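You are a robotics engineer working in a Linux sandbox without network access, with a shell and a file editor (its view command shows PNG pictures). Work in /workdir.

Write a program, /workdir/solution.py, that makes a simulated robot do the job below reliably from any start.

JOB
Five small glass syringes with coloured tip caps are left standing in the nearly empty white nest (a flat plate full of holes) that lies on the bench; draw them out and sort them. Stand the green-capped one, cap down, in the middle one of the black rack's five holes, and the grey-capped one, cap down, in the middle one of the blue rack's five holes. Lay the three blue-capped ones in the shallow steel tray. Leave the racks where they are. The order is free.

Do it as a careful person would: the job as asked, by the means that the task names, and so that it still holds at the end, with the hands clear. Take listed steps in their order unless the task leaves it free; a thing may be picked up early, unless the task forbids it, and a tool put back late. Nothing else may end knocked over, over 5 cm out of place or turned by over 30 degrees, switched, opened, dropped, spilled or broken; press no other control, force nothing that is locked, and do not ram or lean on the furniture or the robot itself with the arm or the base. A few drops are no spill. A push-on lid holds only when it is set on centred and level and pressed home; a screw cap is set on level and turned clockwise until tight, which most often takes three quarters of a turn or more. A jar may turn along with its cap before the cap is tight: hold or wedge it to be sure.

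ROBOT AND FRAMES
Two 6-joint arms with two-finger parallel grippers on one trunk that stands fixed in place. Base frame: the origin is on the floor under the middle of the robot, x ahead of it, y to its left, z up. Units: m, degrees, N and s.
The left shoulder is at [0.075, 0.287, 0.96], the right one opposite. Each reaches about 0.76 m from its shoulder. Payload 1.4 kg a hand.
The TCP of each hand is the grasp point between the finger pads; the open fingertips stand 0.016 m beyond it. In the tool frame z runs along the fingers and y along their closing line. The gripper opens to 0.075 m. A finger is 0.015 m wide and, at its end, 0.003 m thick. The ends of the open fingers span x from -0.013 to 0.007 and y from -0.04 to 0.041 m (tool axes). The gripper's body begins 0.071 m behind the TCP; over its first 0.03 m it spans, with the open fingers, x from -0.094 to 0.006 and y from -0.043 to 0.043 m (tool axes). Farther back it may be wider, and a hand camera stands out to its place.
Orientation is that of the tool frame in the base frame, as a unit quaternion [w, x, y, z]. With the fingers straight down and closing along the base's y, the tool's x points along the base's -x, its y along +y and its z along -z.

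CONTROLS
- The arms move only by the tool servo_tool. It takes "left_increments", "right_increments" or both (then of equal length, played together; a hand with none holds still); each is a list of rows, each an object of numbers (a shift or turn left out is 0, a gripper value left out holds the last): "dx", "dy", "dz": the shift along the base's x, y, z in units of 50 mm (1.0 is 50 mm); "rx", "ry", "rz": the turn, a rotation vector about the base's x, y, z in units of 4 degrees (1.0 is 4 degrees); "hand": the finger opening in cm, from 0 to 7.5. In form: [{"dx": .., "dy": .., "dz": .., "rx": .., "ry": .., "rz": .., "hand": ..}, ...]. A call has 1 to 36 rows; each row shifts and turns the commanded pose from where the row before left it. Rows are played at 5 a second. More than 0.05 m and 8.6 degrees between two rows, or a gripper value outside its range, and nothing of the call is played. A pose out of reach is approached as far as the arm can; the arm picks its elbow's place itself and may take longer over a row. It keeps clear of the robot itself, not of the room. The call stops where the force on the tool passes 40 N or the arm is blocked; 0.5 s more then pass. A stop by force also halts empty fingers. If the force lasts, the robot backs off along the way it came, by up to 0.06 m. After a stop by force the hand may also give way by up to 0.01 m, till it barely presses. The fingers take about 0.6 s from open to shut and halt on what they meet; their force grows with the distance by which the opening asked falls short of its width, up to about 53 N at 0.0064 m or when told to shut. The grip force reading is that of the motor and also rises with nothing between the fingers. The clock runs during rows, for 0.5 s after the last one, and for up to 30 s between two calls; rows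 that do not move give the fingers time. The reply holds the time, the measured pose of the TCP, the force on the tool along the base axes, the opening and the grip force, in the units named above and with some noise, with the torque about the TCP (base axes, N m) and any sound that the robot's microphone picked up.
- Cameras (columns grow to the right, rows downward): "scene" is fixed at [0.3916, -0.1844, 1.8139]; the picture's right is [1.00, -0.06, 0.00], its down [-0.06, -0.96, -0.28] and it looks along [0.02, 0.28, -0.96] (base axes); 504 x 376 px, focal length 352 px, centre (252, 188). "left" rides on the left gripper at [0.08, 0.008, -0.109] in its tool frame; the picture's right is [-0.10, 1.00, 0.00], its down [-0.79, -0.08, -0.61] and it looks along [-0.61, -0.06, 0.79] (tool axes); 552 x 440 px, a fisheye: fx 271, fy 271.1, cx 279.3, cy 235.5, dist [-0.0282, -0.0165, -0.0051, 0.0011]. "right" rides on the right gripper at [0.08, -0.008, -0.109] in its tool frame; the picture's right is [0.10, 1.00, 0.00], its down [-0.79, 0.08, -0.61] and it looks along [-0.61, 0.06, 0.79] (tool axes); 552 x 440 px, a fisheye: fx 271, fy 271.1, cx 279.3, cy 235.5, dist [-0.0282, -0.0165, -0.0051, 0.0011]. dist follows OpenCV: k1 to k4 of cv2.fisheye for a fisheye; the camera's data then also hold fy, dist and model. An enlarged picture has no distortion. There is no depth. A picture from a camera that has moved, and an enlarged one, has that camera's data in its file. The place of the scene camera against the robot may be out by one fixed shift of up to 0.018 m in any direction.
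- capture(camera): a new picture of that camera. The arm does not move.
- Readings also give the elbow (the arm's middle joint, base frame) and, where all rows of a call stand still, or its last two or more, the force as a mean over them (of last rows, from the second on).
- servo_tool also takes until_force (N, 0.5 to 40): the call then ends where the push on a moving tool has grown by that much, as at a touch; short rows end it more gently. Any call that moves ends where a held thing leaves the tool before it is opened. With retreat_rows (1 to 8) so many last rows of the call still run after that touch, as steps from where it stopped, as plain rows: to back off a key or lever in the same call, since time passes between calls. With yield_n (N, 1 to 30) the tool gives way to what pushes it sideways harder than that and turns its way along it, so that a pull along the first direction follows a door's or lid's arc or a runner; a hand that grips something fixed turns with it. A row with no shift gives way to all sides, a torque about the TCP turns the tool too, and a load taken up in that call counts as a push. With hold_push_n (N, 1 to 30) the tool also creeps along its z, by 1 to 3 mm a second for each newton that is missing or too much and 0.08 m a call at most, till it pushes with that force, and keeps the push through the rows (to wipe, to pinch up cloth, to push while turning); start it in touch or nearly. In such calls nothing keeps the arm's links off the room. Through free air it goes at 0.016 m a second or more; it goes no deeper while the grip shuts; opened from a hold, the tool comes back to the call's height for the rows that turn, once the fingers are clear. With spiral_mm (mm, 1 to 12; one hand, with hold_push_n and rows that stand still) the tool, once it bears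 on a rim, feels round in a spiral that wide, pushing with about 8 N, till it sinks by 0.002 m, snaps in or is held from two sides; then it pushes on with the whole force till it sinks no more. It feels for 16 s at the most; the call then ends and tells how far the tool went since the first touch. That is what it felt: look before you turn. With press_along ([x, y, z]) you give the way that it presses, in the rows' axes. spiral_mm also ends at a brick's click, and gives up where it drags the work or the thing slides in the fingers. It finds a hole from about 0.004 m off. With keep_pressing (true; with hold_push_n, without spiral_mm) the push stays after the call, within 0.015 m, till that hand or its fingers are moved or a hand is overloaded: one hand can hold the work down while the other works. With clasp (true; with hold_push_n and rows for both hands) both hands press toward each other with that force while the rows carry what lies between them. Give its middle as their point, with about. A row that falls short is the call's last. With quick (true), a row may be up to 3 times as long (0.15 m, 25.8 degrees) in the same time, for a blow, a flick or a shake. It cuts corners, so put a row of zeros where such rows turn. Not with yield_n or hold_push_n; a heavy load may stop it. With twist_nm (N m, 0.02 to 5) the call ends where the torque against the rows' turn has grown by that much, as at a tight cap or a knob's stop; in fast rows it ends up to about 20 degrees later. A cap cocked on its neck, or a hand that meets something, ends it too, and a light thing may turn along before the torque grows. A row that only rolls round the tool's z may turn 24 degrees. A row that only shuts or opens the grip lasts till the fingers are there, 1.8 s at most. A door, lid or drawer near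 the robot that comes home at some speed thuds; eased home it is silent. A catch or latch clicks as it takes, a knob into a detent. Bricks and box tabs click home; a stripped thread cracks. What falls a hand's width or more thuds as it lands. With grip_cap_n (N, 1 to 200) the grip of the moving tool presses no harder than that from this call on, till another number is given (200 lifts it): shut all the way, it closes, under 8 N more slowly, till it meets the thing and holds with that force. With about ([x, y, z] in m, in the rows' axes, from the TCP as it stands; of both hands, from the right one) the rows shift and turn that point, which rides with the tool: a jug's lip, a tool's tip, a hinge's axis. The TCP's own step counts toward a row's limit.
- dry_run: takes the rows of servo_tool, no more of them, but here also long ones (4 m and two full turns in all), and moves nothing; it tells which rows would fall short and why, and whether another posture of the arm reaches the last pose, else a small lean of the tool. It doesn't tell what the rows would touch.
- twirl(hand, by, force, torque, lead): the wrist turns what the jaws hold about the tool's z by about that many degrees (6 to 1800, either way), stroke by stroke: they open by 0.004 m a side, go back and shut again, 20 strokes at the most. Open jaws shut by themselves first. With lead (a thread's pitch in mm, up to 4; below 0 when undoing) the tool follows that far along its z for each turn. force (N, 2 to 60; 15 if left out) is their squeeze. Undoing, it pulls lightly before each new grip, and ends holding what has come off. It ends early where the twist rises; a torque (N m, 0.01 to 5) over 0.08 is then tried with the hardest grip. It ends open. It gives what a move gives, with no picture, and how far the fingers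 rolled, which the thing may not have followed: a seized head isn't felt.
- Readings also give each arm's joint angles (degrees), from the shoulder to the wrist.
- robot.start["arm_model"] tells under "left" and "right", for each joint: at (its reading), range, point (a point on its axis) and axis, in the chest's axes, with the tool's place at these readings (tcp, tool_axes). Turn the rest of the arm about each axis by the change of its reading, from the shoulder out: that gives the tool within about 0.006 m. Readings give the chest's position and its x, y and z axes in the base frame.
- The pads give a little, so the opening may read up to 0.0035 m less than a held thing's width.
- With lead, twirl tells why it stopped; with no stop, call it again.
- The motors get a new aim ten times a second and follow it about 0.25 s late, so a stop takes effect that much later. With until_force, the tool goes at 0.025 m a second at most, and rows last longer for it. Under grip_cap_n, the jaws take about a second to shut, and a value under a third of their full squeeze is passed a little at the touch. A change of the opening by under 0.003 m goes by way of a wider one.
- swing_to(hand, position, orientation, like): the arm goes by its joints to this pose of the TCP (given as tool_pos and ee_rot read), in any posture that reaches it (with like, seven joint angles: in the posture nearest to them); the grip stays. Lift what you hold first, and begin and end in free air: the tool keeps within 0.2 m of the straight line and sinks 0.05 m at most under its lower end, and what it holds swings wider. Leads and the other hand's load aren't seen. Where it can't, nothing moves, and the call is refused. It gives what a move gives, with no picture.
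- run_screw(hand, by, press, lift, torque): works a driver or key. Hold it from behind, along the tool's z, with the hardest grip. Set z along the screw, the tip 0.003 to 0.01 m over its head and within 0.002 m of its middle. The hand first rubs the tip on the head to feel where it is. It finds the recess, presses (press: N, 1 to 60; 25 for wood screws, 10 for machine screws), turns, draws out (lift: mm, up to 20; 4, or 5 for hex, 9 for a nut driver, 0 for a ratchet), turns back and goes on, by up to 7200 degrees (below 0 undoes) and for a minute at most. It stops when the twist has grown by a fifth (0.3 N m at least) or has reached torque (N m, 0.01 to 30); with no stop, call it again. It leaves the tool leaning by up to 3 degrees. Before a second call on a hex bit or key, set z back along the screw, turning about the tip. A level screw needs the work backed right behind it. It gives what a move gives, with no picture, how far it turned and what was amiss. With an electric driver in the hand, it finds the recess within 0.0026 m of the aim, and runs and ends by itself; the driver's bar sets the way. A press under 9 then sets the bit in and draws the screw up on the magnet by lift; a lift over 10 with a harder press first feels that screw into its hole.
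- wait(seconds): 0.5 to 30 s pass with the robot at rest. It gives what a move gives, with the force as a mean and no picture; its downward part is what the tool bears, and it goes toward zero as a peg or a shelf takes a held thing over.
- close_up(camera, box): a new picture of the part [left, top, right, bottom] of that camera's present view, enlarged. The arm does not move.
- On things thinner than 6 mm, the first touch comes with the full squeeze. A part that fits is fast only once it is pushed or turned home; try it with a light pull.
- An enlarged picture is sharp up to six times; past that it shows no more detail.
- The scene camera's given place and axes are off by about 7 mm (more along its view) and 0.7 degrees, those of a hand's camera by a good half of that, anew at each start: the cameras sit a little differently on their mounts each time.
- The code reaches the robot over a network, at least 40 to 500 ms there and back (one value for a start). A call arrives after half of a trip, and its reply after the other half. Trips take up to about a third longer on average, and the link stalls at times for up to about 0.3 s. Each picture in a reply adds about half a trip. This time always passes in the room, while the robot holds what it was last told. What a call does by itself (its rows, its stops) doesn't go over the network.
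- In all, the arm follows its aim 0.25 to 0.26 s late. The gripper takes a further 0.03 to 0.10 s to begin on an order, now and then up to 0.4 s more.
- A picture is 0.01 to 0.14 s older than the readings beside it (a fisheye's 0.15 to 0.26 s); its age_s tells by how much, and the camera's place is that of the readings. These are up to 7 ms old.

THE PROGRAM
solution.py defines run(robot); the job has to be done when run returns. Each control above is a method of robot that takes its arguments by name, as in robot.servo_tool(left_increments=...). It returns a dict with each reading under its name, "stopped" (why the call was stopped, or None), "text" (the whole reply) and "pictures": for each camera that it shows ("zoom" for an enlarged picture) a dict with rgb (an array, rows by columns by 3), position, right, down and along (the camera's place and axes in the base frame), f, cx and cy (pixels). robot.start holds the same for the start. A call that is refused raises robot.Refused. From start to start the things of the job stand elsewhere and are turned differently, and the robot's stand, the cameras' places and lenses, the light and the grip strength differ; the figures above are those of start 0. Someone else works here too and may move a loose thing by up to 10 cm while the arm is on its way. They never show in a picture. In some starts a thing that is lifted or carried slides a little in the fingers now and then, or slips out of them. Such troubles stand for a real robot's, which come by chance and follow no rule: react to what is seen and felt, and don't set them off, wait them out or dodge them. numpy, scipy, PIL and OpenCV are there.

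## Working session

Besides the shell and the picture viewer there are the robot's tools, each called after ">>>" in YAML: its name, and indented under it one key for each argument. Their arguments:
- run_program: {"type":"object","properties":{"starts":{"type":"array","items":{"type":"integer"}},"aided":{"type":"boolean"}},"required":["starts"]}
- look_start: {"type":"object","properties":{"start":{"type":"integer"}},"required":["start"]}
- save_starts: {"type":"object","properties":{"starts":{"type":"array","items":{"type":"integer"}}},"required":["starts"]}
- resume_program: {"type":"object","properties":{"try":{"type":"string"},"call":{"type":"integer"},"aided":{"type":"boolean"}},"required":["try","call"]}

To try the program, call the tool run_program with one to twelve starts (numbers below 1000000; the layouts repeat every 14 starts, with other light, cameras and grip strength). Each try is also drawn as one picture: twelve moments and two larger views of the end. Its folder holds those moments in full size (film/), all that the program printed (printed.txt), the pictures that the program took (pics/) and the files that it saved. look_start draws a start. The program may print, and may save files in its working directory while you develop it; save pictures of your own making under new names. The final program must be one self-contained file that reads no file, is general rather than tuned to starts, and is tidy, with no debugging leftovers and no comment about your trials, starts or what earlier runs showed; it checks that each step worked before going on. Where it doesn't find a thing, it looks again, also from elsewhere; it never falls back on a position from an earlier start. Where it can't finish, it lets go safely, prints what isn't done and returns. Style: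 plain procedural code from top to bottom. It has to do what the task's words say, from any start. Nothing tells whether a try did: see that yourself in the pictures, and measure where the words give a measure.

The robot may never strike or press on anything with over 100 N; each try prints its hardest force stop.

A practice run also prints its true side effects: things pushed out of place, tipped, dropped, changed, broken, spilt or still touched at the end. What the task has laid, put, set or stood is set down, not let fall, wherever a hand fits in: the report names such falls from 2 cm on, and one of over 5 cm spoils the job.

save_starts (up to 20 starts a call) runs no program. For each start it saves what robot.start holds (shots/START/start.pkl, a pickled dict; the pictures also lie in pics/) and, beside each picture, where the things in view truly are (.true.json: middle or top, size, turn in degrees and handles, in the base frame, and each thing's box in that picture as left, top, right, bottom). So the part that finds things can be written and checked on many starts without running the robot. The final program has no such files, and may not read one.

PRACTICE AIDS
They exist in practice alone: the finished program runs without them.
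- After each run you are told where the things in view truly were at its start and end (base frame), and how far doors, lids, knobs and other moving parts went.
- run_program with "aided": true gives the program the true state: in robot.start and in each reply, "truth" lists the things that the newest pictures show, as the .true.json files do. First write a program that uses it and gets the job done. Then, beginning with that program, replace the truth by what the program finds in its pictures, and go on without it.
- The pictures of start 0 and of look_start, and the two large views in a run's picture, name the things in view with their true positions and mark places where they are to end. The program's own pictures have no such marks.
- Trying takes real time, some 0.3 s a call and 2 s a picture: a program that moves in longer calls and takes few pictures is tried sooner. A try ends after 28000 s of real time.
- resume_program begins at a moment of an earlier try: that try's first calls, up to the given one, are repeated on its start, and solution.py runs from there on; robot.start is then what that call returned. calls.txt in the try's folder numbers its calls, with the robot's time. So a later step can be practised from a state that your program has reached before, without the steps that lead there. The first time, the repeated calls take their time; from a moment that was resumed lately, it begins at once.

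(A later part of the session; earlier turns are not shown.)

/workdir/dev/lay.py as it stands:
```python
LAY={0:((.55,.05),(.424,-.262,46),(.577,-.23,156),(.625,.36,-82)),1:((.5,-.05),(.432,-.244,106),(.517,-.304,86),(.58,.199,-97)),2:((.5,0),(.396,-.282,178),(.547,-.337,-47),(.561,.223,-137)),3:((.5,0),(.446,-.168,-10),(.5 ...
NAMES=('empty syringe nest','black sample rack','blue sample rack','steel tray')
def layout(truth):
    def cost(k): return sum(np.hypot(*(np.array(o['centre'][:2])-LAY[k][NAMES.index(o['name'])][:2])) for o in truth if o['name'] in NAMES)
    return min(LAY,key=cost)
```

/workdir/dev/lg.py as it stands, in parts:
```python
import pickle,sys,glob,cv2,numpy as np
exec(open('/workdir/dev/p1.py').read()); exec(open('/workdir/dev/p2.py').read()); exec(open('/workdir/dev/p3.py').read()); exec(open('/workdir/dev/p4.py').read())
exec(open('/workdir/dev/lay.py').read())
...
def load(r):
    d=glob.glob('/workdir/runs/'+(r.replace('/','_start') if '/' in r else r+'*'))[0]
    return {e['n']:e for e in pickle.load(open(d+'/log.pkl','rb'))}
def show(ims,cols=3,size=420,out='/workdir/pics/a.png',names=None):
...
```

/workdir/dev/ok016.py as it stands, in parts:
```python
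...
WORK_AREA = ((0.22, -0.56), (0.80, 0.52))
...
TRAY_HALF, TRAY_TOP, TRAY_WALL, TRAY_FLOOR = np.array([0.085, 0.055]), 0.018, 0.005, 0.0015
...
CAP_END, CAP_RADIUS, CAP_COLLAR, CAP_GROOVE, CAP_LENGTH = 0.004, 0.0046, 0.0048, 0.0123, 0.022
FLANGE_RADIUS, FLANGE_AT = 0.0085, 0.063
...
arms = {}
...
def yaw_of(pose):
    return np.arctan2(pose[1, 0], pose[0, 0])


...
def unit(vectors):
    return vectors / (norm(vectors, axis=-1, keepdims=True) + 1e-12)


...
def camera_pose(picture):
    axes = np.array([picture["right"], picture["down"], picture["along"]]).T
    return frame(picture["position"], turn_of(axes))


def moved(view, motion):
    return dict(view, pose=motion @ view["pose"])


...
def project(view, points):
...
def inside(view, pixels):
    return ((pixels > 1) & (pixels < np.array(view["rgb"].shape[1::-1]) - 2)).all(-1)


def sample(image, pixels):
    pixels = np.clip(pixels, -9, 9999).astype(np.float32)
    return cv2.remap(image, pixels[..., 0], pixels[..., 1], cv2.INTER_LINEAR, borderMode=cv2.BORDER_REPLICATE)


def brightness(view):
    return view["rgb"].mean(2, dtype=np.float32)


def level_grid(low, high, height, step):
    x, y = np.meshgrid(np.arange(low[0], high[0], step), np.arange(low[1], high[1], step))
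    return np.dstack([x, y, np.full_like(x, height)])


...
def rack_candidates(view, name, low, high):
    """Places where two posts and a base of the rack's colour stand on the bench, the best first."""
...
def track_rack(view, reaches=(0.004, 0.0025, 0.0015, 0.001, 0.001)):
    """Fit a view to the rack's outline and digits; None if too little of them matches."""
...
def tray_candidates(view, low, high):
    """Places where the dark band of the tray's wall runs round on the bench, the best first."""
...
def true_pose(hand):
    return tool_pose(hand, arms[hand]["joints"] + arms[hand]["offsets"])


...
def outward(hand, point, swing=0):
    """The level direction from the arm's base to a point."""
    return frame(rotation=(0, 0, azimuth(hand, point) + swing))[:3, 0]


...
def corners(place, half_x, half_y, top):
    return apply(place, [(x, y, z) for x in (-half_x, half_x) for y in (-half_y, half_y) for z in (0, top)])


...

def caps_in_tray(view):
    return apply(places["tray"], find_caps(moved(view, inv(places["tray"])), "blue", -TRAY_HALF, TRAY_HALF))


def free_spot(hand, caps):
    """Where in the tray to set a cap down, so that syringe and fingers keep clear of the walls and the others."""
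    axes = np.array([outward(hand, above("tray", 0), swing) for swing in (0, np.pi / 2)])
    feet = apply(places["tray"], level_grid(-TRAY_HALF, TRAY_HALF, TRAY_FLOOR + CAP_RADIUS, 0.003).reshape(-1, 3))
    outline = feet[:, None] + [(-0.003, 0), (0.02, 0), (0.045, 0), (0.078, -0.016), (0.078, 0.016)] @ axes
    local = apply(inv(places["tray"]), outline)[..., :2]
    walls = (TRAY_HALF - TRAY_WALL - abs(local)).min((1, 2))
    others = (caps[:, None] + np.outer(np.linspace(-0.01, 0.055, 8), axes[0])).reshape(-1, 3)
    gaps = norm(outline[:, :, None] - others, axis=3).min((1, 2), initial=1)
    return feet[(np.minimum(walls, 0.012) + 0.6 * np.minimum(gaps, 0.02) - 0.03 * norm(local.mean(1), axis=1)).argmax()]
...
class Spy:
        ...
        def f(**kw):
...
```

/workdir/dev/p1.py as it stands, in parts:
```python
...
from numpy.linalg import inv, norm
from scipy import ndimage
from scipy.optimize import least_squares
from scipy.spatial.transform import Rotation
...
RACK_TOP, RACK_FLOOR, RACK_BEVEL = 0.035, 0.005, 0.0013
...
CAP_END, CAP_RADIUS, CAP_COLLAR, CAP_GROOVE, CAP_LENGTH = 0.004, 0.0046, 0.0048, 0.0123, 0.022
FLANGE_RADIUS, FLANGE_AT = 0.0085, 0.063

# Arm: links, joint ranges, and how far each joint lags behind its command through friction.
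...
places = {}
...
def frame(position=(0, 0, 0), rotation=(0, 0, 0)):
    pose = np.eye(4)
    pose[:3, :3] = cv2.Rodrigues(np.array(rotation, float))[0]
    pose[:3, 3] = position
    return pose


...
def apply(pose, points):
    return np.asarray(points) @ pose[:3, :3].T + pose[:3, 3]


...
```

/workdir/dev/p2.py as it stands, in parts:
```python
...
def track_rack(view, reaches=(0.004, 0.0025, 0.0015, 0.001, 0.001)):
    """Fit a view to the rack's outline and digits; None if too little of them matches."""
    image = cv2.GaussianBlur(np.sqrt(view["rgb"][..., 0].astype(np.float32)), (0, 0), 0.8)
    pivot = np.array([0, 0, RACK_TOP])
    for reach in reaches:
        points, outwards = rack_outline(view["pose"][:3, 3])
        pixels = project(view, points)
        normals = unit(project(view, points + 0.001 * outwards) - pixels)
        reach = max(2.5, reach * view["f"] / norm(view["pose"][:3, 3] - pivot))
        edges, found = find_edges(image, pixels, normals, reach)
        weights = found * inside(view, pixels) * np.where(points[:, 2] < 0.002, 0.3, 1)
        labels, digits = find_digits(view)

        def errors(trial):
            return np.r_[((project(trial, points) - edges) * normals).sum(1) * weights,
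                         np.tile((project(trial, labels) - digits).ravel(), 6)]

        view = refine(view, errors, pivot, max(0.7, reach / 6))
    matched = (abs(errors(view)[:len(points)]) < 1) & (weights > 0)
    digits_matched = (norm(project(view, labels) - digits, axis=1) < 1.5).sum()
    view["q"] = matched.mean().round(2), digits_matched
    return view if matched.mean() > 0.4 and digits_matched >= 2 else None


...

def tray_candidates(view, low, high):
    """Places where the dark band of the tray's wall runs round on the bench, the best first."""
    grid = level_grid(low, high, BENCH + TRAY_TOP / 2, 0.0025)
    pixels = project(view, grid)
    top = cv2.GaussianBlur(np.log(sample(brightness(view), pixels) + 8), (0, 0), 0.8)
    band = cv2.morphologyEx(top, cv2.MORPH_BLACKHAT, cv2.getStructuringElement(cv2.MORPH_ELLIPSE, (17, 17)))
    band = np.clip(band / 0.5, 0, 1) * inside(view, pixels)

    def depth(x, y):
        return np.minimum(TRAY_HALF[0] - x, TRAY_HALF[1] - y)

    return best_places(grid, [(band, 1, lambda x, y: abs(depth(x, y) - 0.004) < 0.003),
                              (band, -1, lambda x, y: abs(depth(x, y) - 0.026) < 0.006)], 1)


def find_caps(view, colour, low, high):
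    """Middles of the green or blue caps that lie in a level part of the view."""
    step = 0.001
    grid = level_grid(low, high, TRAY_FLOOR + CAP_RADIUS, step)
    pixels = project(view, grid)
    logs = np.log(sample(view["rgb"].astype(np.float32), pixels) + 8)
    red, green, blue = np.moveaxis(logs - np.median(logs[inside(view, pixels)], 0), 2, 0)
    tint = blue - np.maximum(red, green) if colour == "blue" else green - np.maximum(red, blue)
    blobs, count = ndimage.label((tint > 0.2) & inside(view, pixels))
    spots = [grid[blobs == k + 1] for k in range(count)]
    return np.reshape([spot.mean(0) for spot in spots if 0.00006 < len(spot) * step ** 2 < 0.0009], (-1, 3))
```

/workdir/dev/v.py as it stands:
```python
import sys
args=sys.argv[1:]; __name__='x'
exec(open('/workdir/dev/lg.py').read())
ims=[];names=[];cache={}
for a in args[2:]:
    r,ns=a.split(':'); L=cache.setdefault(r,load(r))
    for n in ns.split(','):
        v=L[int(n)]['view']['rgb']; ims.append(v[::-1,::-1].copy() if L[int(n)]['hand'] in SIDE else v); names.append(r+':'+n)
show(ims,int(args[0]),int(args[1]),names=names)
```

```bash
cd /workdir; tail -45 runs/017_start214/trace.txt; python dev/v.py 3 520 017/214:122,147,184 017/438:190 017/9:166 017/327:162
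```

```text
143 258s GRIP 0.026 0.0259 0.0
144 260s   move l goal [518.3 305.5 858.7] err [-0.9  0.3 -2.2] dq [0.04, 0.14, 0.26, -0.17, 0.0, -0.07] w 0.0259
145 263s   move l goal [518.3 305.5 943. ] err [-1.5  0.4  0.7] dq [0.0, -0.57, 0.79, -0.34, 0.17, -0.12] w 0.0259
146 265s   move l goal [490. 280. 950.] err [-0.2  0.4  1.1] dq [0.01, 0.22, -0.63, 0.68, 0.06, 0.11] w 0.0259
147 265s NOTE caps [[459.2, 280.8], [469.0, 304.9]]
148 269s   move l goal [393.3  -3.1 950. ] err [ 0.2 -0.9  1.8] dq [0.01, 0.08, -0.5, 0.4, -0.14, -0.41] w 0.075
149 269s   adopt nest tcp [394.   -4.  950.3] off [-0.   0.2  0.1  1.2  0.6  0.6] place [445.5 -49.6] -0.0
150 269s   adopt nest tcp [393.4  -4.  950.2] off [-0.   0.1  0.1  1.4  0.5  0.6] place [444.8 -49.5] -0.0
150 269s STOCK {66: 'blue'}
150 269s PLAN 66 [40.  0.]
151 275s   move l goal [477.  -22.2 899.7] err [ 3.6  2.3 -1. ] dq [0.44, 0.23, -0.03, -0.42, -0.16, 0.62] w 0.0322
152 275s   adopt nest tcp [478.5 -20.5 899.5] off [-0.1  0.   0.1  1.7  0.3  0.7] place [444.  -48.9] 0.0
152 275s STOCK {66: 'blue'}
153 278s   move l goal [476.2 -21.6 887.7] err [-0.8  1.  -0.9] dq [0.05, -0.11, 0.33, -0.09, -0.13, 0.35] w 0.0266
154 278s   adopt nest tcp [475.9 -19.8 887.2] off [-0.   0.   0.   1.7  0.5  0.7] place [443.7 -50.1] 0.0
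155 281s   move l goal [475.9 -22.8 887.7] err [-1.1 -0.4 -1.9] dq [-0.09, 0.2, -0.01, 0.12, -0.01, -0.15] w 0.0266
156 281s   adopt nest tcp [474.6 -22.7 885.1] off [-0.   0.   0.   1.7  0.5  0.6] place [443.7 -49.9] -0.0
157 284s   move l goal [475.9 -22.6 859.7] err [-1.4  0.3  0.7] dq [-0.1, -0.28, 0.25, 0.11, 0.2, -0.28] w 0.0266
158 284s   adopt nest tcp [474.1 -22.4 860.4] off [-0.   0.   0.   1.6  0.4  0.7] place [444.2 -49.6] 0.0
159 286s   move l goal [476.4 -22.3 859.7] err [-0.2 -0.6 -0.1] dq [-0.06, 0.15, -0.3, 0.3, -0.02, -0.01] w 0.0266
160 286s   adopt nest tcp [475.6 -22.7 859.2] off [-0.1  0.   0.1  1.6  0.4  0.8] place [444.6 -49.1] 0.0
161 289s   move l goal [476.7 -21.8 859.7] err [-0.1 -1.2  0.6] dq [-0.11, -0.04, 0.03, -0.2, -0.01, 0.04] w 0.0266
162 289s   adopt nest tcp [476.  -22.6 859.7] off [-0.1  0.1  0.1  1.6  0.3  0.8] place [444.6 -48.9] 0.0
163 292s   move l goal [476.8 -21.5 859.7] err [-0.1 -1.4  0.2] dq [-0.1, 0.07, -0.1, -0.1, -0.09, 0.08] w 0.0266
164 292s   adopt nest tcp [476.3 -22.5 859.9] off [-0.1  0.1  0.1  1.6  0.3  0.8] place [444.8 -48.7] 0.0
165 294s   move l goal [476.9 -21.4 859.7] err [-0.2 -1.4  0.1] dq [-0.12, 0.08, -0.12, -0.04, -0.08, 0.08] w 0.0266
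166 294s   adopt nest tcp [476.4 -22.4 859.9] off [-0.1  0.1  0.1  1.6  0.3  0.8] place [444.7 -48.7] 0.0
167 297s   move l goal [476.9 -21.4 859.7] err [ 0.1 -0.7  0.3] dq [-0.03, 0.03, -0.07, -0.06, -0.11, 0.06] w 0.0266
168 297s   adopt nest tcp [476.6 -21.7 859.8] off [-0.1  0.1  0.1  1.6  0.3  0.8] place [444.7 -48.5] 0.0
169 301s GRIP 0 0.0156 12.3
170 301s   adopt nest tcp [476.6 -21.6 859.7] off [-0.1  0.   0.1  1.6  0.3  0.8] place [444.6 -48.6] 0.0
171 304s   move l goal [476.6 -21.6 894.7] err [-0.3 -0.1 -2.1] dq [-0.1, 0.07, 0.39, -0.49, 0.21, -0.07] w 0.0156
172 306s   move l goal [476.6 -21.7 941.7] err [1.4 0.6 0.4] dq [0.16, 0.11, -0.21, 0.03, -0.05, 0.09] w 0.0156
173 306s   held fl [ 0.1 -0.   0.1] tip [-1.2  0.7  1.1] [0.78, 0.75] []
174 311s   move l goal [457.7 281.5 941.8] err [-0.3 -0.7  2.3] dq [-0.41, -0.21, -0.29, 0.47, 0.88, -0.58] w 0.0155
176 314s   move l goal [456.3 293.1 947.9] err [-1.3  1.3 -0.2] dq [0.3, -0.2, 0.21, 0.1, -0.29, 0.12] w 0.0155
177 314s   held fl [-0.  -0.2 -0.1] tip [-1.5 -0.   1.1] [0.74, 0.65] []
178 317s   move l goal [479.1 292.8 874.3] err [-0.3 -0.6 -1.3] dq [-0.03, 0.02, 0.28, -0.3, -0.09, -0.27] w 0.0151
179 321s   move l goal [519.8 292.2 822.5] err [9.7 0.1 9.3] dq [0.07, -0.66, -0.82, -0.82, -0.16, 0.26] w 0.0151
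180 323s GRIP 0.026 0.0262 0.0
181 326s   move l goal [530.  292.6 867.4] err [-3.8  0.7 -5.8] dq [0.09, 0.67, 0.08, 0.54, -0.04, 0.08] w 0.0262
182 328s   move l goal [530.  292.6 942.8] err [-2.4 -0.5 -3.5] dq [-0.1, -0.06, 0.85, -0.2, 0.18, -0.33] w 0.0262
183 330s   move l goal [490. 280. 950.] err [-1.3  1.9  0.3] dq [0.31, 0.25, -0.54, 0.87, -0.16, -0.01] w 0.0262
184 330s NOTE caps [[529.3, 256.3], [457.4, 279.3], [480.4, 289.5]]
185 334s   move l goal [ 223.1  463.  1000. ] err [0.4 0.4 1.4] dq [-0.29, -0.4, 0.01, -0.21, 0.38, 0.11] w 0.0262
```

View /workdir/pics/a.png

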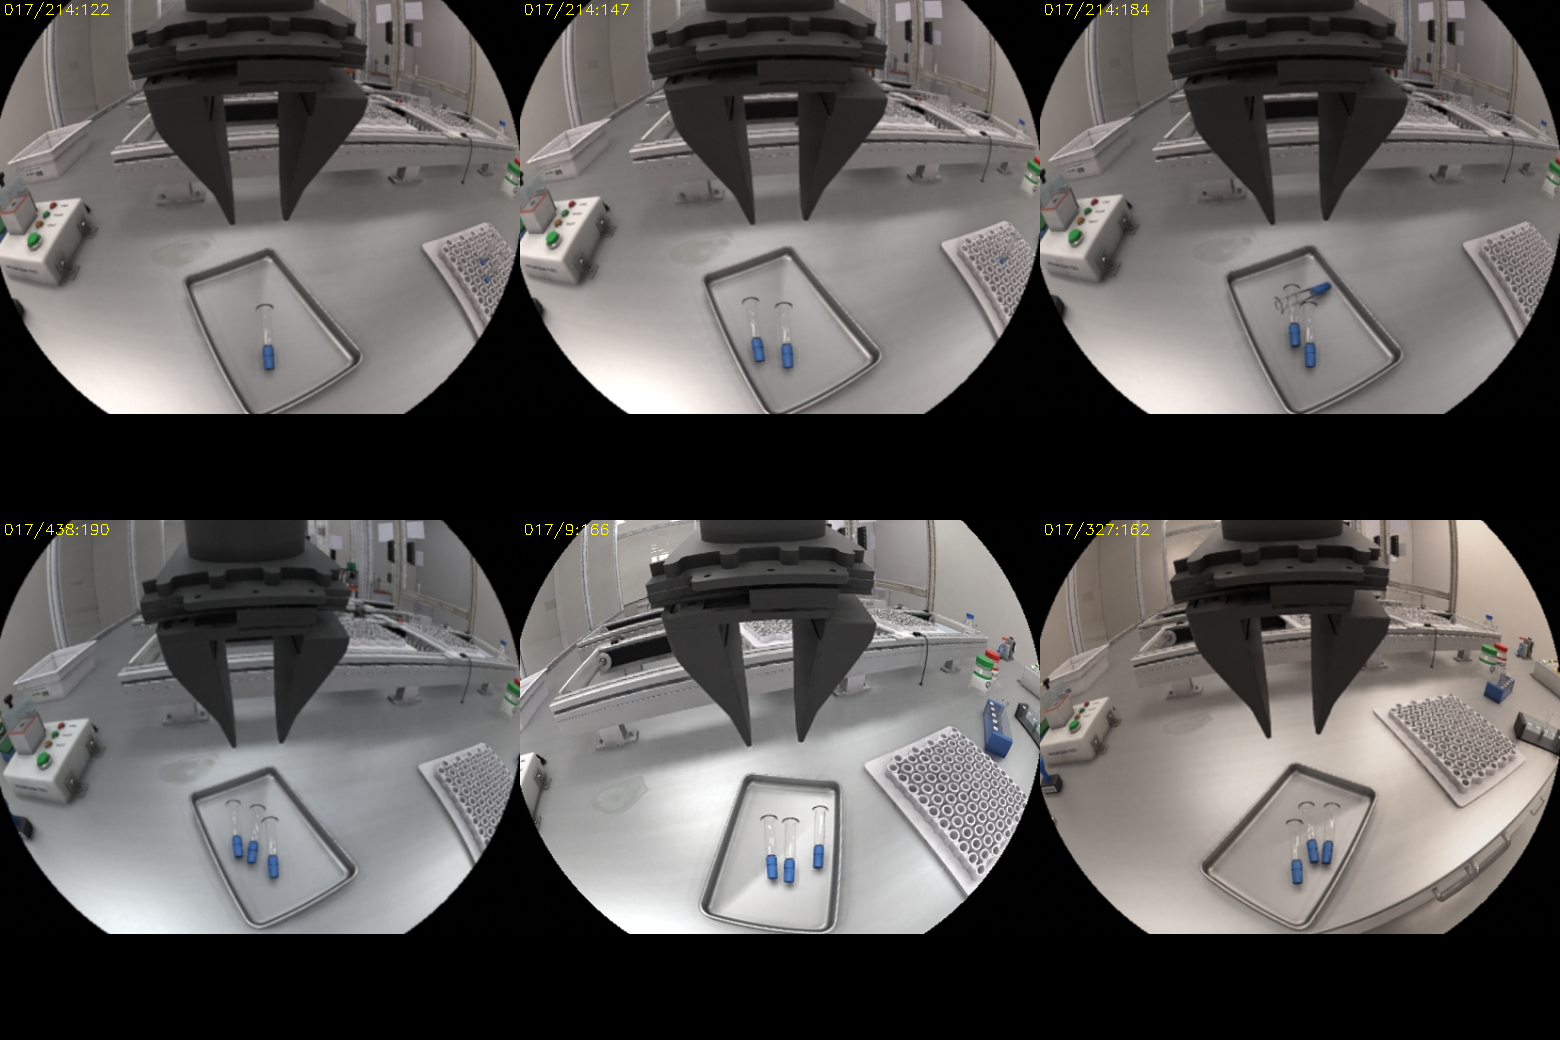

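```bash
cd /workdir; cat > dev/t_tray.py <<'EOF'
__name__='x'
exec(open('/workdir/dev/lg.py').read())
import os
data=[]
for d in sorted(glob.glob('/workdir/runs/01[67]_*')):
    L=pickle.load(open(d+'/log.pkl','rb'))
    for i,e in enumerate(L):
        if e['hand']=='left' and e['view'].get('model')=='fisheye' and 'tray' in e['places']:
            p=e['view']['pose'][:3,3]; a=e['arm']
            arms['left']=a; tcp=true_pose('left')[:3,3]
            if norm(tcp[:2]-e['places']['tray'][:2,3])<.04:
                data.append(dict(run=os.path.basename(d),n=e['n'],view=e['view'],arm=a,tray=e['places']['tray'],truth=e['truth']))
pickle.dump(data,open('/workdir/dev/tv.pkl','wb')); print(len(data))
for e in data:
    view=e['view']; arms['left']=e['arm']
    s,place=tray_candidates(view,e['tray'][:2,3]-.21,e['tray'][:2,3]+.21)[0]
    v=moved(view,inv(place)); step=.001
    grid=level_grid(-TRAY_HALF,TRAY_HALF,TRAY_FLOOR+CAP_RADIUS,step); pixels=project(v,grid)
    logs=np.log(sample(view['rgb'].astype(np.float32),pixels)+8)
    r,g,b=np.moveaxis(logs-np.median(logs[inside(v,pixels)],0),2,0); tint=b-np.maximum(r,g)
    blobs,c=ndimage.label((tint>.2)&inside(v,pixels))
    ch=inv(e['tray'])@place
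    print(e['run'][-8:],e['n'],'H' if e['arm']['held'] else '-','%.2f'%s,(ch[:2,3]*1000).round(),'%.0f'%((np.degrees(yaw_of(ch))+90)%180-90),[int((blobs==k+1).sum()) for k in range(c)],'%.2f'%tint.max())
EOF
python dev/t_tray.py
```

```text
108
tart1017 97 H 0.76 [7. 7.] 0 [90] 0.43
tart1017 106 - 0.82 [1. 3.] 0 [217] 0.49
tart1017 122 H 0.77 [-1.  2.] 0 [237, 248] 0.49
tart1017 131 - 0.78 [ 3. -1.] 0 [218, 224] 0.48
tart1017 147 H 0.71 [-0.  0.] 0 [169, 255, 258] 0.48
tart1017 156 - 0.77 [4. 2.] 0 [224, 218, 225] 0.50
rt123457 103 H 0.77 [5. 5.] 0 [24] 0.40
rt123457 112 - 0.67 [-2. -2.] 0 [209] 0.42
rt123457 128 H 0.77 [-0. -0.] 0 [38, 222] 0.46
rt123457 137 - 0.63 [-5. -2.] 0 [210, 210] 0.43
rt123457 155 H 0.71 [-2.  2.] 0 [97, 223, 229] 0.45
rt123457 164 - 0.61 [-4. -4.] 0 [447, 209] 0.43
tart2026 132 H 0.89 [  5. -12.] 0 [] 0.02
tart2026 141 - 0.80 [-2. -0.] 0 [204] 0.46
tart2026 167 H 0.87 [2. 0.] 0 [222] 0.45
tart2026 176 - 0.76 [-2. -0.] 0 [204, 198] 0.44
tart2026 192 H 0.84 [ 0. -0.] 0 [225, 219] 0.47
tart2026 201 - 0.72 [-2. -0.] 0 [202, 195, 209] 0.44
tart3035 113 H 0.79 [13. 30.] 0 [] 0.02
tart3035 122 - 0.80 [-2.  2.] 0 [216] 0.45
tart3035 138 H 0.93 [ 0. -0.] 0 [228] 0.45
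tart3035 147 - 0.76 [0. 2.] 0 [220, 217] 0.43
tart3035 173 H 0.89 [ 0. -0.] 0 [227, 230] 0.46
tart3035 182 - 0.73 [-2.  2.] 0 [214, 217, 217] 0.47
tart4044 111 H 0.86 [5. 1.] 0 [] 0.03
tart4044 120 - 0.72 [-2. -0.] -5 [222] 0.45
tart4044 136 H 0.83 [-2. -0.] -5 [231] 0.68
tart4044 145 - 0.67 [-2. -1.] 0 [213, 220] 0.47
tart4044 167 H 0.81 [2. 3.] 5 [1, 229, 228] 0.62
tart4044 176 - 0.63 [ 0. -2.] -5 [219, 217, 224] 0.54
tart5053 109 H 0.81 [ 0. 16.] 0 [] 0.02
tart5053 118 - 0.78 [ 2. -2.] 0 [210] 0.47
tart5053 136 H 0.86 [0. 0.] 0 [227] 0.48
tart5053 145 - 0.74 [0. 0.] 0 [212, 208] 0.46
tart5053 161 H 0.81 [0. 0.] 0 [225, 233] 0.50
tart5053 170 - 0.69 [0. 0.] 0 [436, 211] 0.50
tart6048 103 H 0.90 [-5.  1.] 0 [] 0.01
tart6048 112 - 0.77 [-0. -2.] 0 [219] 0.47
tart6048 136 H 0.87 [ 0. -0.] 0 [225] 0.51
tart6048 145 - 0.75 [-0. -2.] 0 [219, 214] 0.46
tart6048 163 H 0.82 [ 0. -0.] 0 [234, 231] 0.46
tart6048 172 - 0.70 [-3. -2.] -5 [230, 225, 223] 0.47
rt654321 96 H 0.82 [2. 8.] 0 [] 0.02
rt654321 105 - 0.74 [-4.  3.] 0 [202] 0.44
rt654321 125 H 0.81 [ 0. -0.] 0 [226] 0.48
rt654321 134 - 0.70 [-2.  1.] 0 [206, 196] 0.45
rt654321 150 H 0.77 [ 0. -0.] 0 [231, 222] 0.47
rt654321 159 - 0.65 [-4.  3.] 0 [204, 198, 200] 0.46
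art70001 95 H 0.91 [ 1. -7.] 0 [] 0.03
art70001 104 - 0.72 [-2. -0.] 0 [203] 0.43
art70001 120 H 0.86 [ 0. -0.] 0 [213] 0.42
art70001 129 - 0.69 [ 0. -0.] 0 [206, 212] 0.43
art70001 145 H 0.83 [ 0. -0.] 0 [213, 220] 0.46
art70001 154 - 0.67 [-3.  2.] 0 [214, 204, 208] 0.43
art80012 107 H 0.84 [ 5. 23.] 0 [] 0.02
art80012 116 - 0.77 [ 2. -2.] 0 [202] 0.46
art80012 134 H 0.86 [ 0. -0.] 0 [212] 0.44
art80012 143 - 0.74 [ 2. -2.] 0 [203, 205] 0.46
art80012 165 H 0.82 [ 0. -0.] 0 [210, 211] 0.47
art80012 174 - 0.69 [ 4. -0.] 0 [200, 202, 207] 0.46
_start10 125 H 0.93 [-0.  2.] 0 [] 0.07
_start10 134 - 0.84 [-2. -0.] 0 [204] 0.49
_start10 154 H 0.90 [ 0. -0.] 0 [229] 0.47
_start10 163 - 0.80 [ 0. -0.] 0 [203, 207] 0.49
_start10 183 H 0.86 [ 0. -0.] 0 [223, 221] 0.54
_start10 192 - 0.77 [-2. -0.] 0 [201, 203, 200] 0.50
_start11 135 H 0.85 [ 3. 10.] 0 [] 0.02
_start11 144 - 0.79 [ 0. -0.] 0 [205] 0.44
_start11 174 H 0.89 [ 0. -3.] 0 [220] 0.47
_start11 183 - 0.74 [0. 2.] 0 [211, 209] 0.43
_start11 201 H 0.85 [ 0. -0.] 0 [229, 217] 0.47
_start11 210 - 0.70 [-2. -0.] 0 [211, 208, 198] 0.44
_start12 147 H 0.88 [22.  6.] 0 [] 0.02
_start12 156 - 0.76 [ 0. -0.] 0 [201] 0.44
_start12 184 H 0.83 [ 1. -2.] 0 [215] 0.44
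_start12 193 - 0.72 [-3.  2.] 0 [208, 204] 0.43
_start12 213 H 0.81 [-1.  2.] 0 [212, 210] 0.44
_start12 222 - 0.65 [ 0. -0.] 0 [211, 206, 200] 0.43
_start13 111 H 0.79 [-1. 11.] 5 [] 0.01
_start13 120 - 0.75 [2. 2.] -5 [211] 0.46
_start13 136 H 0.77 [0. 0.] 0 [226] 0.47
_start13 145 - 0.70 [ 0. -0.] -5 [212, 207] 0.45
_start13 161 H 0.73 [ 0. -0.] 0 [218, 221] 0.47
_start13 170 - 0.67 [-2. -2.] -5 [213, 213, 214] 0.46
start214 113 H 0.74 [-8.  0.] 0 [197] 0.43
start214 122 - 0.74 [ 2. -1.] 0 [208] 0.44
start214 138 H 0.75 [-1. -2.] 0 [187, 220] 0.44
start214 147 - 0.70 [ 1. -3.] 0 [212, 215] 0.44
start214 175 H 0.70 [0. 0.] 0 [198, 216, 220] 0.44
start214 184 - 0.68 [-1. -2.] 0 [201, 213, 219] 0.43
start327 103 H 0.81 [11. -7.] 0 [] 0.13
start327 112 - 0.71 [-2. -2.] 0 [209] 0.44
start327 128 H 0.78 [-0. -0.] 0 [7, 218] 0.44
start327 137 - 0.66 [-2. -2.] 0 [205, 202] 0.45
start327 153 H 0.75 [-2.  2.] 0 [23, 216, 218] 0.48
start327 162 - 0.64 [-0. -4.] 0 [204, 212, 207] 0.45
start438 115 H 0.68 [-29.  21.] 0 [] 0.03
start438 124 - 0.78 [0. 0.] 0 [209] 0.43
start438 140 H 0.83 [1. 2.] 0 [141, 221] 0.46
start438 149 - 0.73 [-2. -5.] 0 [211, 212] 0.44
start438 181 H 0.78 [-1. -2.] 0 [92, 220, 226] 0.45
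start438 190 - 0.67 [-1. -2.] 0 [207, 216, 218] 0.46
7_start9 97 H 0.69 [ 32. -10.] 0 [] 0.02
7_start9 106 - 0.81 [2. 1.] 0 [213] 0.47
7_start9 122 H 0.75 [-1.  2.] 0 [168, 243] 0.47
7_start9 131 - 0.78 [ 3. -1.] 0 [210, 216] 0.48
7_start9 157 H 0.69 [-0.  0.] 0 [155, 243, 255] 0.55
7_start9 166 - 0.80 [2. 1.] 0 [217, 216, 216] 0.51
```

```bash
cd /workdir; cat > dev/t_seat.py <<'EOF'
__name__='x'
exec(open('/workdir/dev/lg.py').read())
import os
if not os.path.exists('/workdir/dev/seat2.pkl'):
    data=[]
    for d in sorted(glob.glob('/workdir/runs/01[567]_*')):
        L=pickle.load(open(d+'/log.pkl','rb'))
        for i,e in enumerate(L):
            if e['hand']=='right' and not e['arm']['held'] and i and L[i-1]['arm']['held'] and L[i-1]['hand']=='right':
                arms['right']=e['arm']; tcp=true_pose('right')[:3,3]
                name=min(('black rack','blue rack'),key=lambda k:norm(e['places'][k][:2,3]-tcp[:2]))
                v=track_rack(moved(e['view'],inv(e['places'][name])))
                if v is None: print('none',d,name); continue
                data.append((os.path.basename(d),name,v))
    pickle.dump(data,open('/workdir/dev/seat2.pkl','wb'))
data=pickle.load(open('/workdir/dev/seat2.pkl','rb')); print(len(data))
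def flange_sign(view, middle, R=0.0080, w=0.0009):
    angles=np.radians(np.arange(0,360,10)); spokes=np.c_[np.cos(angles),np.sin(angles),0*angles]
    middles=level_grid(middle[:2]-0.005,middle[:2]+0.005,middle[2],0.0004).reshape(-1,1,3)
    image=cv2.GaussianBlur(np.log(brightness(view)+15),(0,0),0.8)
    px=[project(view,middles+r*spokes) for r in (R-w*1.5,R,R+w*1.5)]
    a,b,c=(sample(image,p) for p in px)
    ridge=abs(b-c)*inside(view,px[1])
    s=np.minimum(ridge/.1,1).mean(1)
    return s.max(),middles[s.argmax(),0]-middle
for R,w in ((.008,.001),(.0078,.0012),(.0082,.0008),(.0075,.0012)):
    P=[];N=[]
    for d,name,v in data:
        P.append(flange_sign(v,np.array([0,0,.068]),R,w)[0])
        side=unit(np.cross(v['pose'][:3,3],(0,0,1)))
        N+= [flange_sign(v,np.array([0,0,.068])+k*side,R,w)[0] for k in (-.025,.025)]
    print(R,w,np.sort(P)[:8],np.sort(N)[::-1][:8])
ims=[]
for d,name,v in data[::2][:24]:
    g=level_grid((-.02,-.02),(.02,.02),.068,.0002); ims.append(sample(v['rgb'],project(v,g)))
show(ims,8,200)
EOF
python dev/t_seat.py
```

```text
none /workdir/runs/015_start0 blue rack
none /workdir/runs/015_start2 black rack
none /workdir/runs/015_start4 blue rack
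none /workdir/runs/015_start5 black rack
none /workdir/runs/015_start6 black rack
none /workdir/runs/015_start7 blue rack
none /workdir/runs/015_start8 blue rack
37
0.008 0.001 [0.78 0.79 0.83 0.88 0.88 0.89 0.89 0.91] [0.81 0.81 0.79 0.76 0.75 0.74 0.73 0.73]
0.0078 0.0012 [0.81 0.82 0.85 0.87 0.9  0.9  0.9  0.91] [0.85 0.84 0.84 0.81 0.78 0.75 0.75 0.74]
0.0082 0.0008 [0.8  0.81 0.87 0.88 0.88 0.88 0.89 0.89] [0.77 0.73 0.72 0.71 0.7  0.69 0.69 0.68]
0.0075 0.0012 [0.85 0.86 0.87 0.87 0.9  0.91 0.92 0.93] [0.85 0.83 0.83 0.8  0.77 0.75 0.75 0.74]
```

View /workdir/pics/a.png

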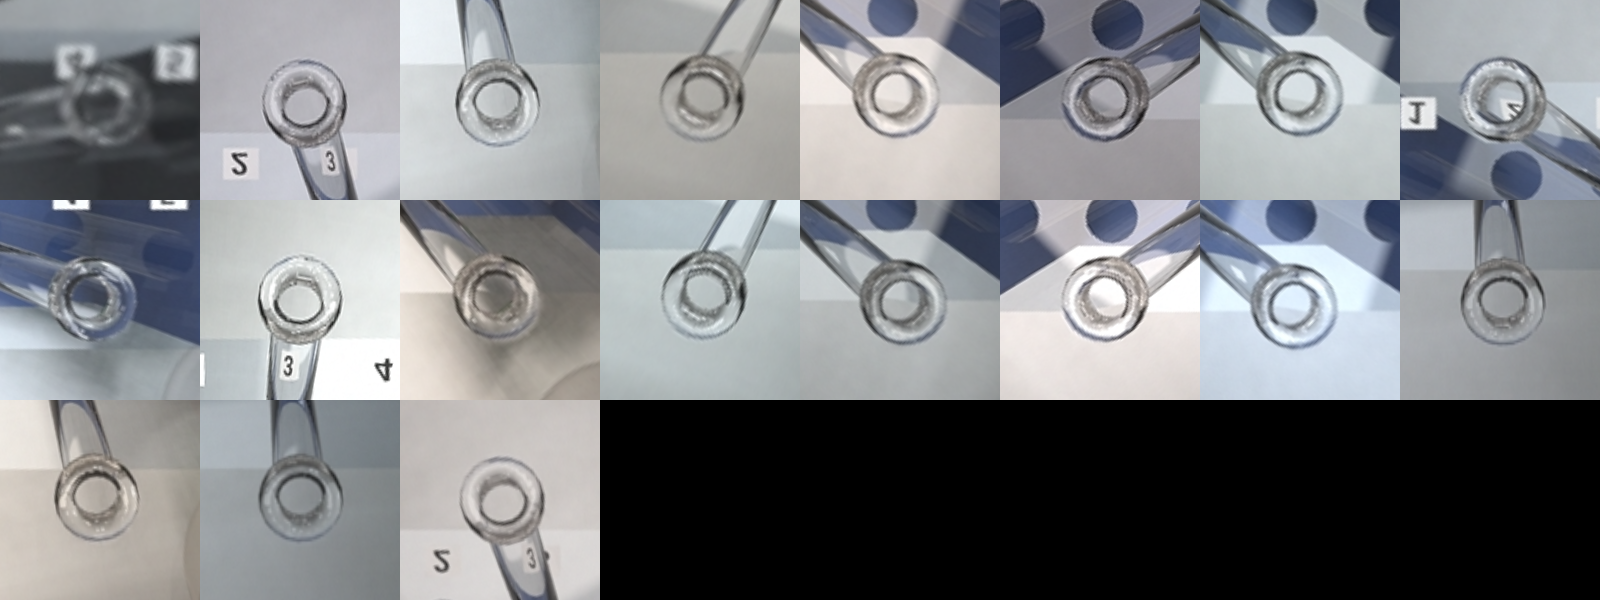

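```bash
cd /workdir; cat > dev/t_seat2.py <<'EOF'
__name__='x'
exec(open('/workdir/dev/lg.py').read())
data=[e for e in pickle.load(open('/workdir/dev/seat2.pkl','rb')) if not e[0].startswith('015')]; print(len(data))
def flange_sign(view, middle, eps, sig):
    step=0.0002
    grid=level_grid(middle[:2]-0.014,middle[:2]+0.014,middle[2],step)
    top=cv2.GaussianBlur(np.log(sample(brightness(view),project(view,grid))+15),(0,0),sig)
    slope_y,slope_x=np.gradient(top)
    strength=slope_x**2+slope_y**2+eps**2
    y,x=np.mgrid[-44:45,-44:45]*step
    rad=x*x+y*y+1e-12
    band=(rad<FLANGE_RADIUS**2)&(rad>(FLANGE_RADIUS/2)**2); band=band/band.sum()
    s=sum(cv2.matchTemplate(np.float32(a/strength),np.float32(b*band/rad),cv2.TM_CCORR) for a,b in ((slope_x**2-slope_y**2,x*x-y*y),(2*slope_x*slope_y,2*x*y)))
    return s.max()
for eps,sig in ((.003,1.5),(.006,1.5),(.003,2.5),(.01,1.5)):
    P=[];N=[]
    for d,name,v in data:
        P.append(flange_sign(v,np.array([0,0,.068]),eps,sig))
        side=unit(np.cross(v['pose'][:3,3],(0,0,1)))
        N+= [flange_sign(v,np.array([0,0,.068])+k*side+(0,0,z),eps,sig) for k in (-.025,.025) for z in (0,-.02)]
    print(eps,sig,np.sort(P)[:8],np.sort(N)[::-1][:8])
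EOF
python dev/t_seat2.py
```

```text
36
0.003 1.5 [0.49 0.51 0.52 0.53 0.53 0.54 0.54 0.55] [0.46 0.41 0.4  0.39 0.38 0.37 0.37 0.37]
0.006 1.5 [0.48 0.48 0.5  0.51 0.51 0.52 0.52 0.53] [0.45 0.38 0.36 0.35 0.35 0.35 0.34 0.33]
0.003 2.5 [0.39 0.47 0.48 0.5  0.5  0.51 0.52 0.52] [0.53 0.49 0.47 0.46 0.45 0.45 0.44 0.44]
0.01 1.5 [0.45 0.47 0.47 0.48 0.48 0.49 0.5  0.52] [0.43 0.33 0.32 0.31 0.31 0.31 0.3  0.29]
```

```bash
cd /workdir; cat > dev/t_seat2.py <<'EOF'
__name__='x'
exec(open('/workdir/dev/lg.py').read())
data=[e for e in pickle.load(open('/workdir/dev/seat2.pkl','rb')) if not e[0].startswith('015')]; print(len(data))
def flange_sign(view, middle, eps, sig, n):
    image=cv2.GaussianBlur(np.log(brightness(view)+15),(0,0),sig)
    spokes=np.array([(np.cos(a),np.sin(a),0) for a in np.radians(np.arange(0,360,5))])
    disc=np.linspace(0.004,0.009,21)[:,None,None]*spokes
    scores=[]
    for m in level_grid(middle[:2]-0.004,middle[:2]+0.004,middle[2],0.0004).reshape(-1,3):
        polar=sample(image,project(view,m+disc))
        across,along=(abs(g).reshape(21,n,-1).mean((0,2)) for g in np.gradient(polar,0.25,0.57))
        scores.append(np.min((across-along)/(across+along+eps)))
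    return max(scores)
for eps,sig,n in ((.02,.8,6),(.05,.8,6),(.05,.8,8),(.05,.8,12),(.05,.8,4)):
    P=[];N=[]
    for d,name,v in data:
        P.append(flange_sign(v,np.array([0,0,.068]),eps,sig,n))
        side=unit(np.cross(v['pose'][:3,3],(0,0,1)))
        N+= [flange_sign(v,np.array([0,0,.068])+k*side+(0,0,z),eps,sig,n) for k in (-.025,.025) for z in (0,-.02)]
    print(eps,sig,n,np.sort(P)[:8],np.sort(N)[::-1][:8])
EOF
time python dev/t_seat2.py
```

```text
36
0.02 0.8 6 [0.32 0.36 0.36 0.4  0.41 0.45 0.45 0.46] [0.61 0.37 0.37 0.35 0.35 0.34 0.34 0.33]
0.05 0.8 6 [0.26 0.3  0.34 0.37 0.38 0.38 0.38 0.4 ] [0.56 0.3  0.29 0.28 0.27 0.27 0.26 0.24]
0.05 0.8 8 [0.24 0.31 0.34 0.35 0.36 0.36 0.37 0.38] [0.56 0.29 0.29 0.28 0.28 0.28 0.27 0.26]
0.05 0.8 12 [0.23 0.28 0.3  0.31 0.33 0.35 0.36 0.36] [0.49 0.25 0.25 0.23 0.23 0.22 0.22 0.21]
0.05 0.8 4 [0.31 0.34 0.38 0.38 0.38 0.4  0.42 0.43] [0.6  0.32 0.31 0.31 0.3  0.3  0.3  0.27]
real	1m32.922s
user	1m32.094s
sys	0m1.008s
```

```bash
cd /workdir; cp -r dev /tmp/dev_bak_017 2>/dev/null; python - <<'EOF'
import re
def sub(f,a,b):
    s=open(f).read(); assert s.count(a)==1,(f,a,s.count(a)); open(f,'w').write(s.replace(a,b))
def between(f,a,b,new):
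    s=open(f).read(); i=s.index(a); j=s.index(b,i) if b else len(s); open(f,'w').write(s[:i]+new+s[j:])
sub('dev/p1.py','from scipy import ndimage\n','from scipy import ndimage, signal\n')
sub('dev/p1.py','FLANGE_RADIUS, FLANGE_AT = 0.0085, 0.063\n','FLANGE_RADIUS, FLANGE_AT, CAP_AREA = 0.0085, 0.063, 0.00021\n')
sub('dev/p2.py','''    view["q"] = matched.mean().round(2), digits_matched\n''','')
sub('dev/p2.py','''def tray_candidates(view, low, high):''','''def stands_in_rack(view):
    """Whether the concentric edges of a flange show over the rack's middle hole."""
    grid = level_grid((-0.014, -0.014), (0.014, 0.014), RACK_FLOOR + FLANGE_AT, 0.0002)
    top = cv2.GaussianBlur(np.log(sample(brightness(view), project(view, grid)) + 15), (0, 0), 1.5)
    slope = np.gradient(top, axis=1) + 1j * np.gradient(top, axis=0)
    spokes = grid[26:-25, 26:-25] @ (1, 1j, 0)
    band = (abs(spokes) > FLANGE_RADIUS / 2) & (abs(spokes) < FLANGE_RADIUS)
    rings = band * np.exp(2j * np.angle(spokes)) / band.sum()
    return signal.correlate(slope ** 2 / (abs(slope) ** 2 + 1e-4), rings, "valid").real.max() > 0.36


def tray_candidates(view, low, high):''')
between('dev/p2.py','def find_caps(',None,'''def caps_in_tray(view):
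    """The middles of the blue caps that lie in the tray. Caps that touch share one middle."""
    step = 0.001
    grid = apply(places["tray"], level_grid(-TRAY_HALF, TRAY_HALF, TRAY_FLOOR + CAP_RADIUS, step))
    pixels = project(view, grid)
    logs = np.log(sample(view["rgb"].astype(np.float32), pixels) + 8)
    red, green, blue = np.moveaxis(logs - np.median(logs, (0, 1)), 2, 0)
    labels, count = ndimage.label((blue - np.maximum(red, green) > 0.2) & inside(view, pixels))
    blobs = [grid[labels == k + 1] for k in range(count)]
    return np.reshape([blob.mean(0) for blob in blobs for _ in range(round(len(blob) * step ** 2 / CAP_AREA))], (-1, 3))


''')
EOF
grep -n "def look" -A14 dev/p3.py; python - <<'EOF'
__name__='x'
exec(open('/workdir/dev/lg.py').read())
data=[e for e in pickle.load(open('/workdir/dev/seat2.pkl','rb')) if not e[0].startswith('015')]
print(sum(stands_in_rack(v) for _,_,v in data),len(data), sum(stands_in_rack(moved(v,frame(k*unit(np.cross(v['pose'][:3,3],(0,0,1)))))) for _,_,v in data for k in(-.025,.025)))
EOF
```

```text
185:def look(robot, hand, points=None):
186-    """A view from a hand, in the base frame: the whole picture, or the part round some points enlarged."""
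187-    arm = arms[hand]
188-    if points is None:
189-        picture = robot.capture(camera=hand)["pictures"][hand]
190-    else:
191-        box = box_round(dict(arm["lens"], pose=true_pose(hand) @ arm["mount"]), points)
192-        picture = robot.close_up(camera=hand, box=box)["pictures"]["zoom"]
193-    arm["joints"] = joints_for(hand, camera_pose(picture) @ inv(arm["given_mount"]))
194-    return dict(picture, pose=true_pose(hand) @ arm["mount"])
195-
196-
197-def adopt(hand, name, view):
198-    """Make the arm's joint offsets and the thing's place agree with a view fitted to that thing."""
199-    arm, measured = arms[hand], view["pose"] @ inv(arms[hand]["mount"])
36 36 1
```

```bash
cd /workdir; cat > dev/t_rc.py <<'EOF'
__name__='x'
exec(open('/workdir/dev/lg.py').read())
import os,json
T=[];F=[];TS=[];FS=[];TT=[];TF=[]
for d in sorted(glob.glob('/workdir/runs/01[67]_*')):
    L=pickle.load(open(d+'/log.pkl','rb')); P=L[-1]['places']
    for e in L:
        if e['hand']=='right' and e['view'].get('model')=='fisheye':
            arms['right']=e['arm']; tcp=true_pose('right')[:3,3]; m=(tcp+.05*outward('right',tcp))[:2]
            TF.append(tray_candidates(e['view'],m-.21,m+.21)[0][0])
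            if not e['arm']['held']: continue
            for name in ('black rack','blue rack'):
                for s,p in rack_candidates(e['view'],name,m-.21,m+.21):
                    if norm(p[:2,3]-P[name][:2,3])<.03:
                        if norm(m-P[name][:2,3])<.05: T.append(s)
                    else: F.append((round(float(s),2),name,bool(min(norm(p[:2,3]-P[k][:2,3]) for k in ('black rack','blue rack'))<.03)))
print('hand true',np.sort(T)[:6],'false',sorted(F)[::-1][:8]); print('false on other rack',sorted(f for f in F if f[2])[::-1][:5]); print('tray false',np.sort(TF)[::-1][:8])
EOF
python dev/t_rc.py; ls shots | head -30; grep -h SPOT runs/017_start9/trace.txt; ls runs/017_start9/pics | head -8
```

```text
hand true [0.48 0.48 0.48 0.51 0.51 0.51] false [(0.68, 'black rack', False), (0.65, 'black rack', False), (0.64, 'black rack', False), (0.62, 'black rack', False), (0.58, 'black rack', False), (0.57, 'black rack', False), (0.57, 'black rack', False), (0.56, 'black rack', False)]
false on other rack []
tray false [0.48 0.45 0.44 0.42 0.4  0.4  0.4  0.39]
0
1
10
11
12
13
2
3
4
5
6
7
8
9
6 8s SPOT {'nest': ([465.2, -68.4], 0), 'black rack': ([438.8, -402.0], 155), 'blue rack': ([514.4, -257.7], 121), 'tray': ([510.0, 165.0], 150)}
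000_left.json
000_left.png
000_right.json
000_right.png
000_scene.json
000_scene.png
004_scene.json
004_scene.png
```

```bash
cd /workdir; cat > dev/t_rc.py <<'EOF'
__name__='x'
exec(open('/workdir/dev/lg.py').read())
import os,json
R=[];ims=[];S={'black rack':[],'blue rack':[],'tray':[]};SF={'black rack':[],'blue rack':[],'tray':[]}
for d in sorted(glob.glob('/workdir/runs/01[67]_*')):
    L=pickle.load(open(d+'/log.pkl','rb')); P=L[-1]['places']
    for e in L:
        if e['hand']=='right' and e['view'].get('model')=='fisheye' and e['arm']['held']:
            arms['right']=e['arm']; tcp=true_pose('right')[:3,3]; m=(tcp+.05*outward('right',tcp))[:2]
            for name in ('black rack','blue rack'):
                if norm(m-P[name][:2,3])<.05:
                    c=rack_candidates(e['view'],name,m-.21,m+.21)
                    R.append([i for i,(s,p) in enumerate(c) if norm(p[:2,3]-P[name][:2,3])<.03])
                    if R[-1]!=[0]:
                        im=e['view']['rgb'].copy()
                        for s,p in c:
                            q=project(e['view'],corners(p,.07,.024,0)[[0,2,6,4]]); cv2.polylines(im,[np.int32(q)],True,(255,0,0),1)
                        ims.append(im[::-1,::-1].copy())
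    f=sorted(glob.glob(d+'/pics/*scene.json'))[1]; j=json.load(open(f)); j['rgb']=cv2.imread(f[:-4]+'png')[...,::-1]
    j['pose']=camera_pose(j)
    for name in S:
        c=tray_candidates(j,*WORK_AREA) if name=='tray' else rack_candidates(j,name,*WORK_AREA)
        for i,(s,p) in enumerate(c): (S if norm(p[:2,3]-P[name][:2,3])<.045 else SF)[name].append((round(float(s),2),i))
print(R)
for k in S: print(k,sorted(S[k])[:5],max(i for s,i in S[k]),sorted(SF[k])[::-1][:4])
if ims: show(ims[:4],4,400)
EOF
python dev/t_rc.py
```

```text
[[0], [0], [1], [0], [0], [0], [0], [0], [0], [0], [0], [0], [0], [0], [1], [0], [0], [0], [0], [0], [0], [0], [0], [0], [0], [0], [0], [0], [0], [0], [0], [0], [0], [0], [0], [0], [0]]
black rack [(0.36, 1), (0.4, 0), (0.57, 0), (0.62, 0), (0.64, 0)] 1 [(0.65, 1), (0.63, 2), (0.6, 1), (0.57, 2)]
blue rack [(0.24, 1), (0.25, 1), (0.26, 2), (0.27, 1), (0.28, 2)] 2 [(0.38, 1), (0.37, 1), (0.33, 1), (0.32, 1)]
tray [(0.41, 0), (0.42, 0), (0.55, 0), (0.66, 0), (0.66, 0)] 0 []
```

View /workdir/pics/a.png

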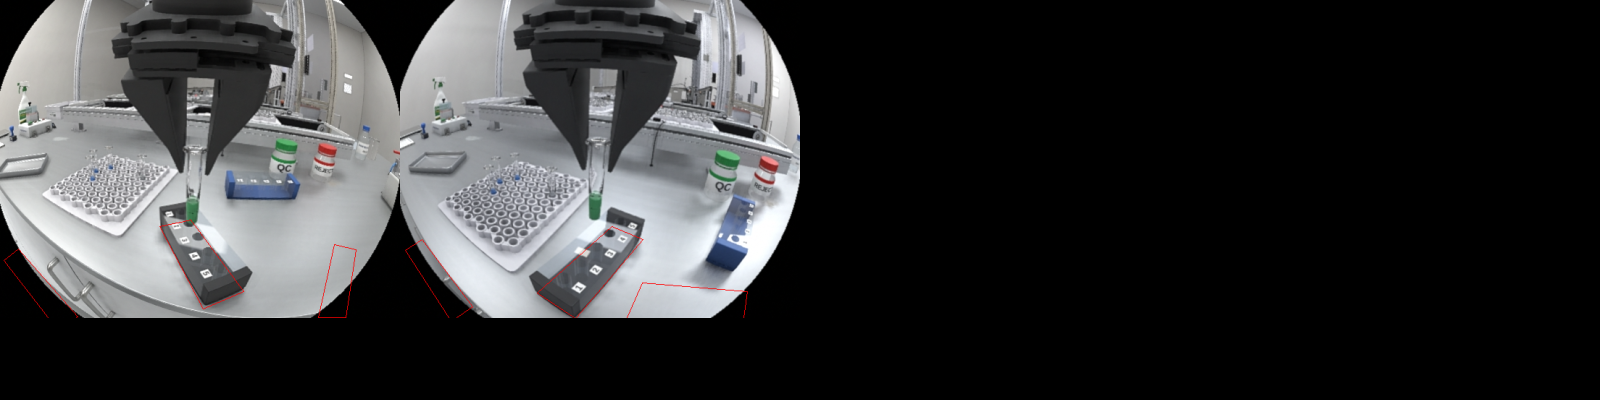

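```bash
cd /workdir; python - <<'EOF'
__name__='x'
exec(open('/workdir/dev/lg.py').read())
D=pickle.load(open('/workdir/dev/tv.pkl','rb'))
for e in D[::18]:
    v=e['view']; m=v['rgb'].max(2); y,x=np.indices(m.shape); 
    for c in ((v['cx']-.5,v['cy']-.5),(275.5,219.5)):
        r=np.hypot(x-c[0],y-c[1]); print(round(v['f']),np.round(c),'lit max r',r[m>12].max().round(),'black min r',r[m<=3].min().round(),'max outside',m[r>295].max(),end=' | ')
    print()
EOF
```

```text
271 [279. 235.] lit max r 284.0 black min r 81.0 max outside 3 | 271 [276. 220.] lit max r 298.0 black min r 85.0 max outside 245 | 
271 [279. 235.] lit max r 285.0 black min r 87.0 max outside 3 | 271 [276. 220.] lit max r 298.0 black min r 103.0 max outside 253 | 
271 [279. 235.] lit max r 285.0 black min r 70.0 max outside 3 | 271 [276. 220.] lit max r 298.0 black min r 73.0 max outside 153 | 
271 [279. 235.] lit max r 285.0 black min r 109.0 max outside 3 | 271 [276. 220.] lit max r 298.0 black min r 125.0 max outside 255 | 
271 [279. 235.] lit max r 285.0 black min r 284.0 max outside 3 | 271 [276. 220.] lit max r 299.0 black min r 270.0 max outside 255 | 
271 [279. 235.] lit max r 285.0 black min r 74.0 max outside 3 | 271 [276. 220.] lit max r 298.0 black min r 79.0 max outside 253 | 
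```

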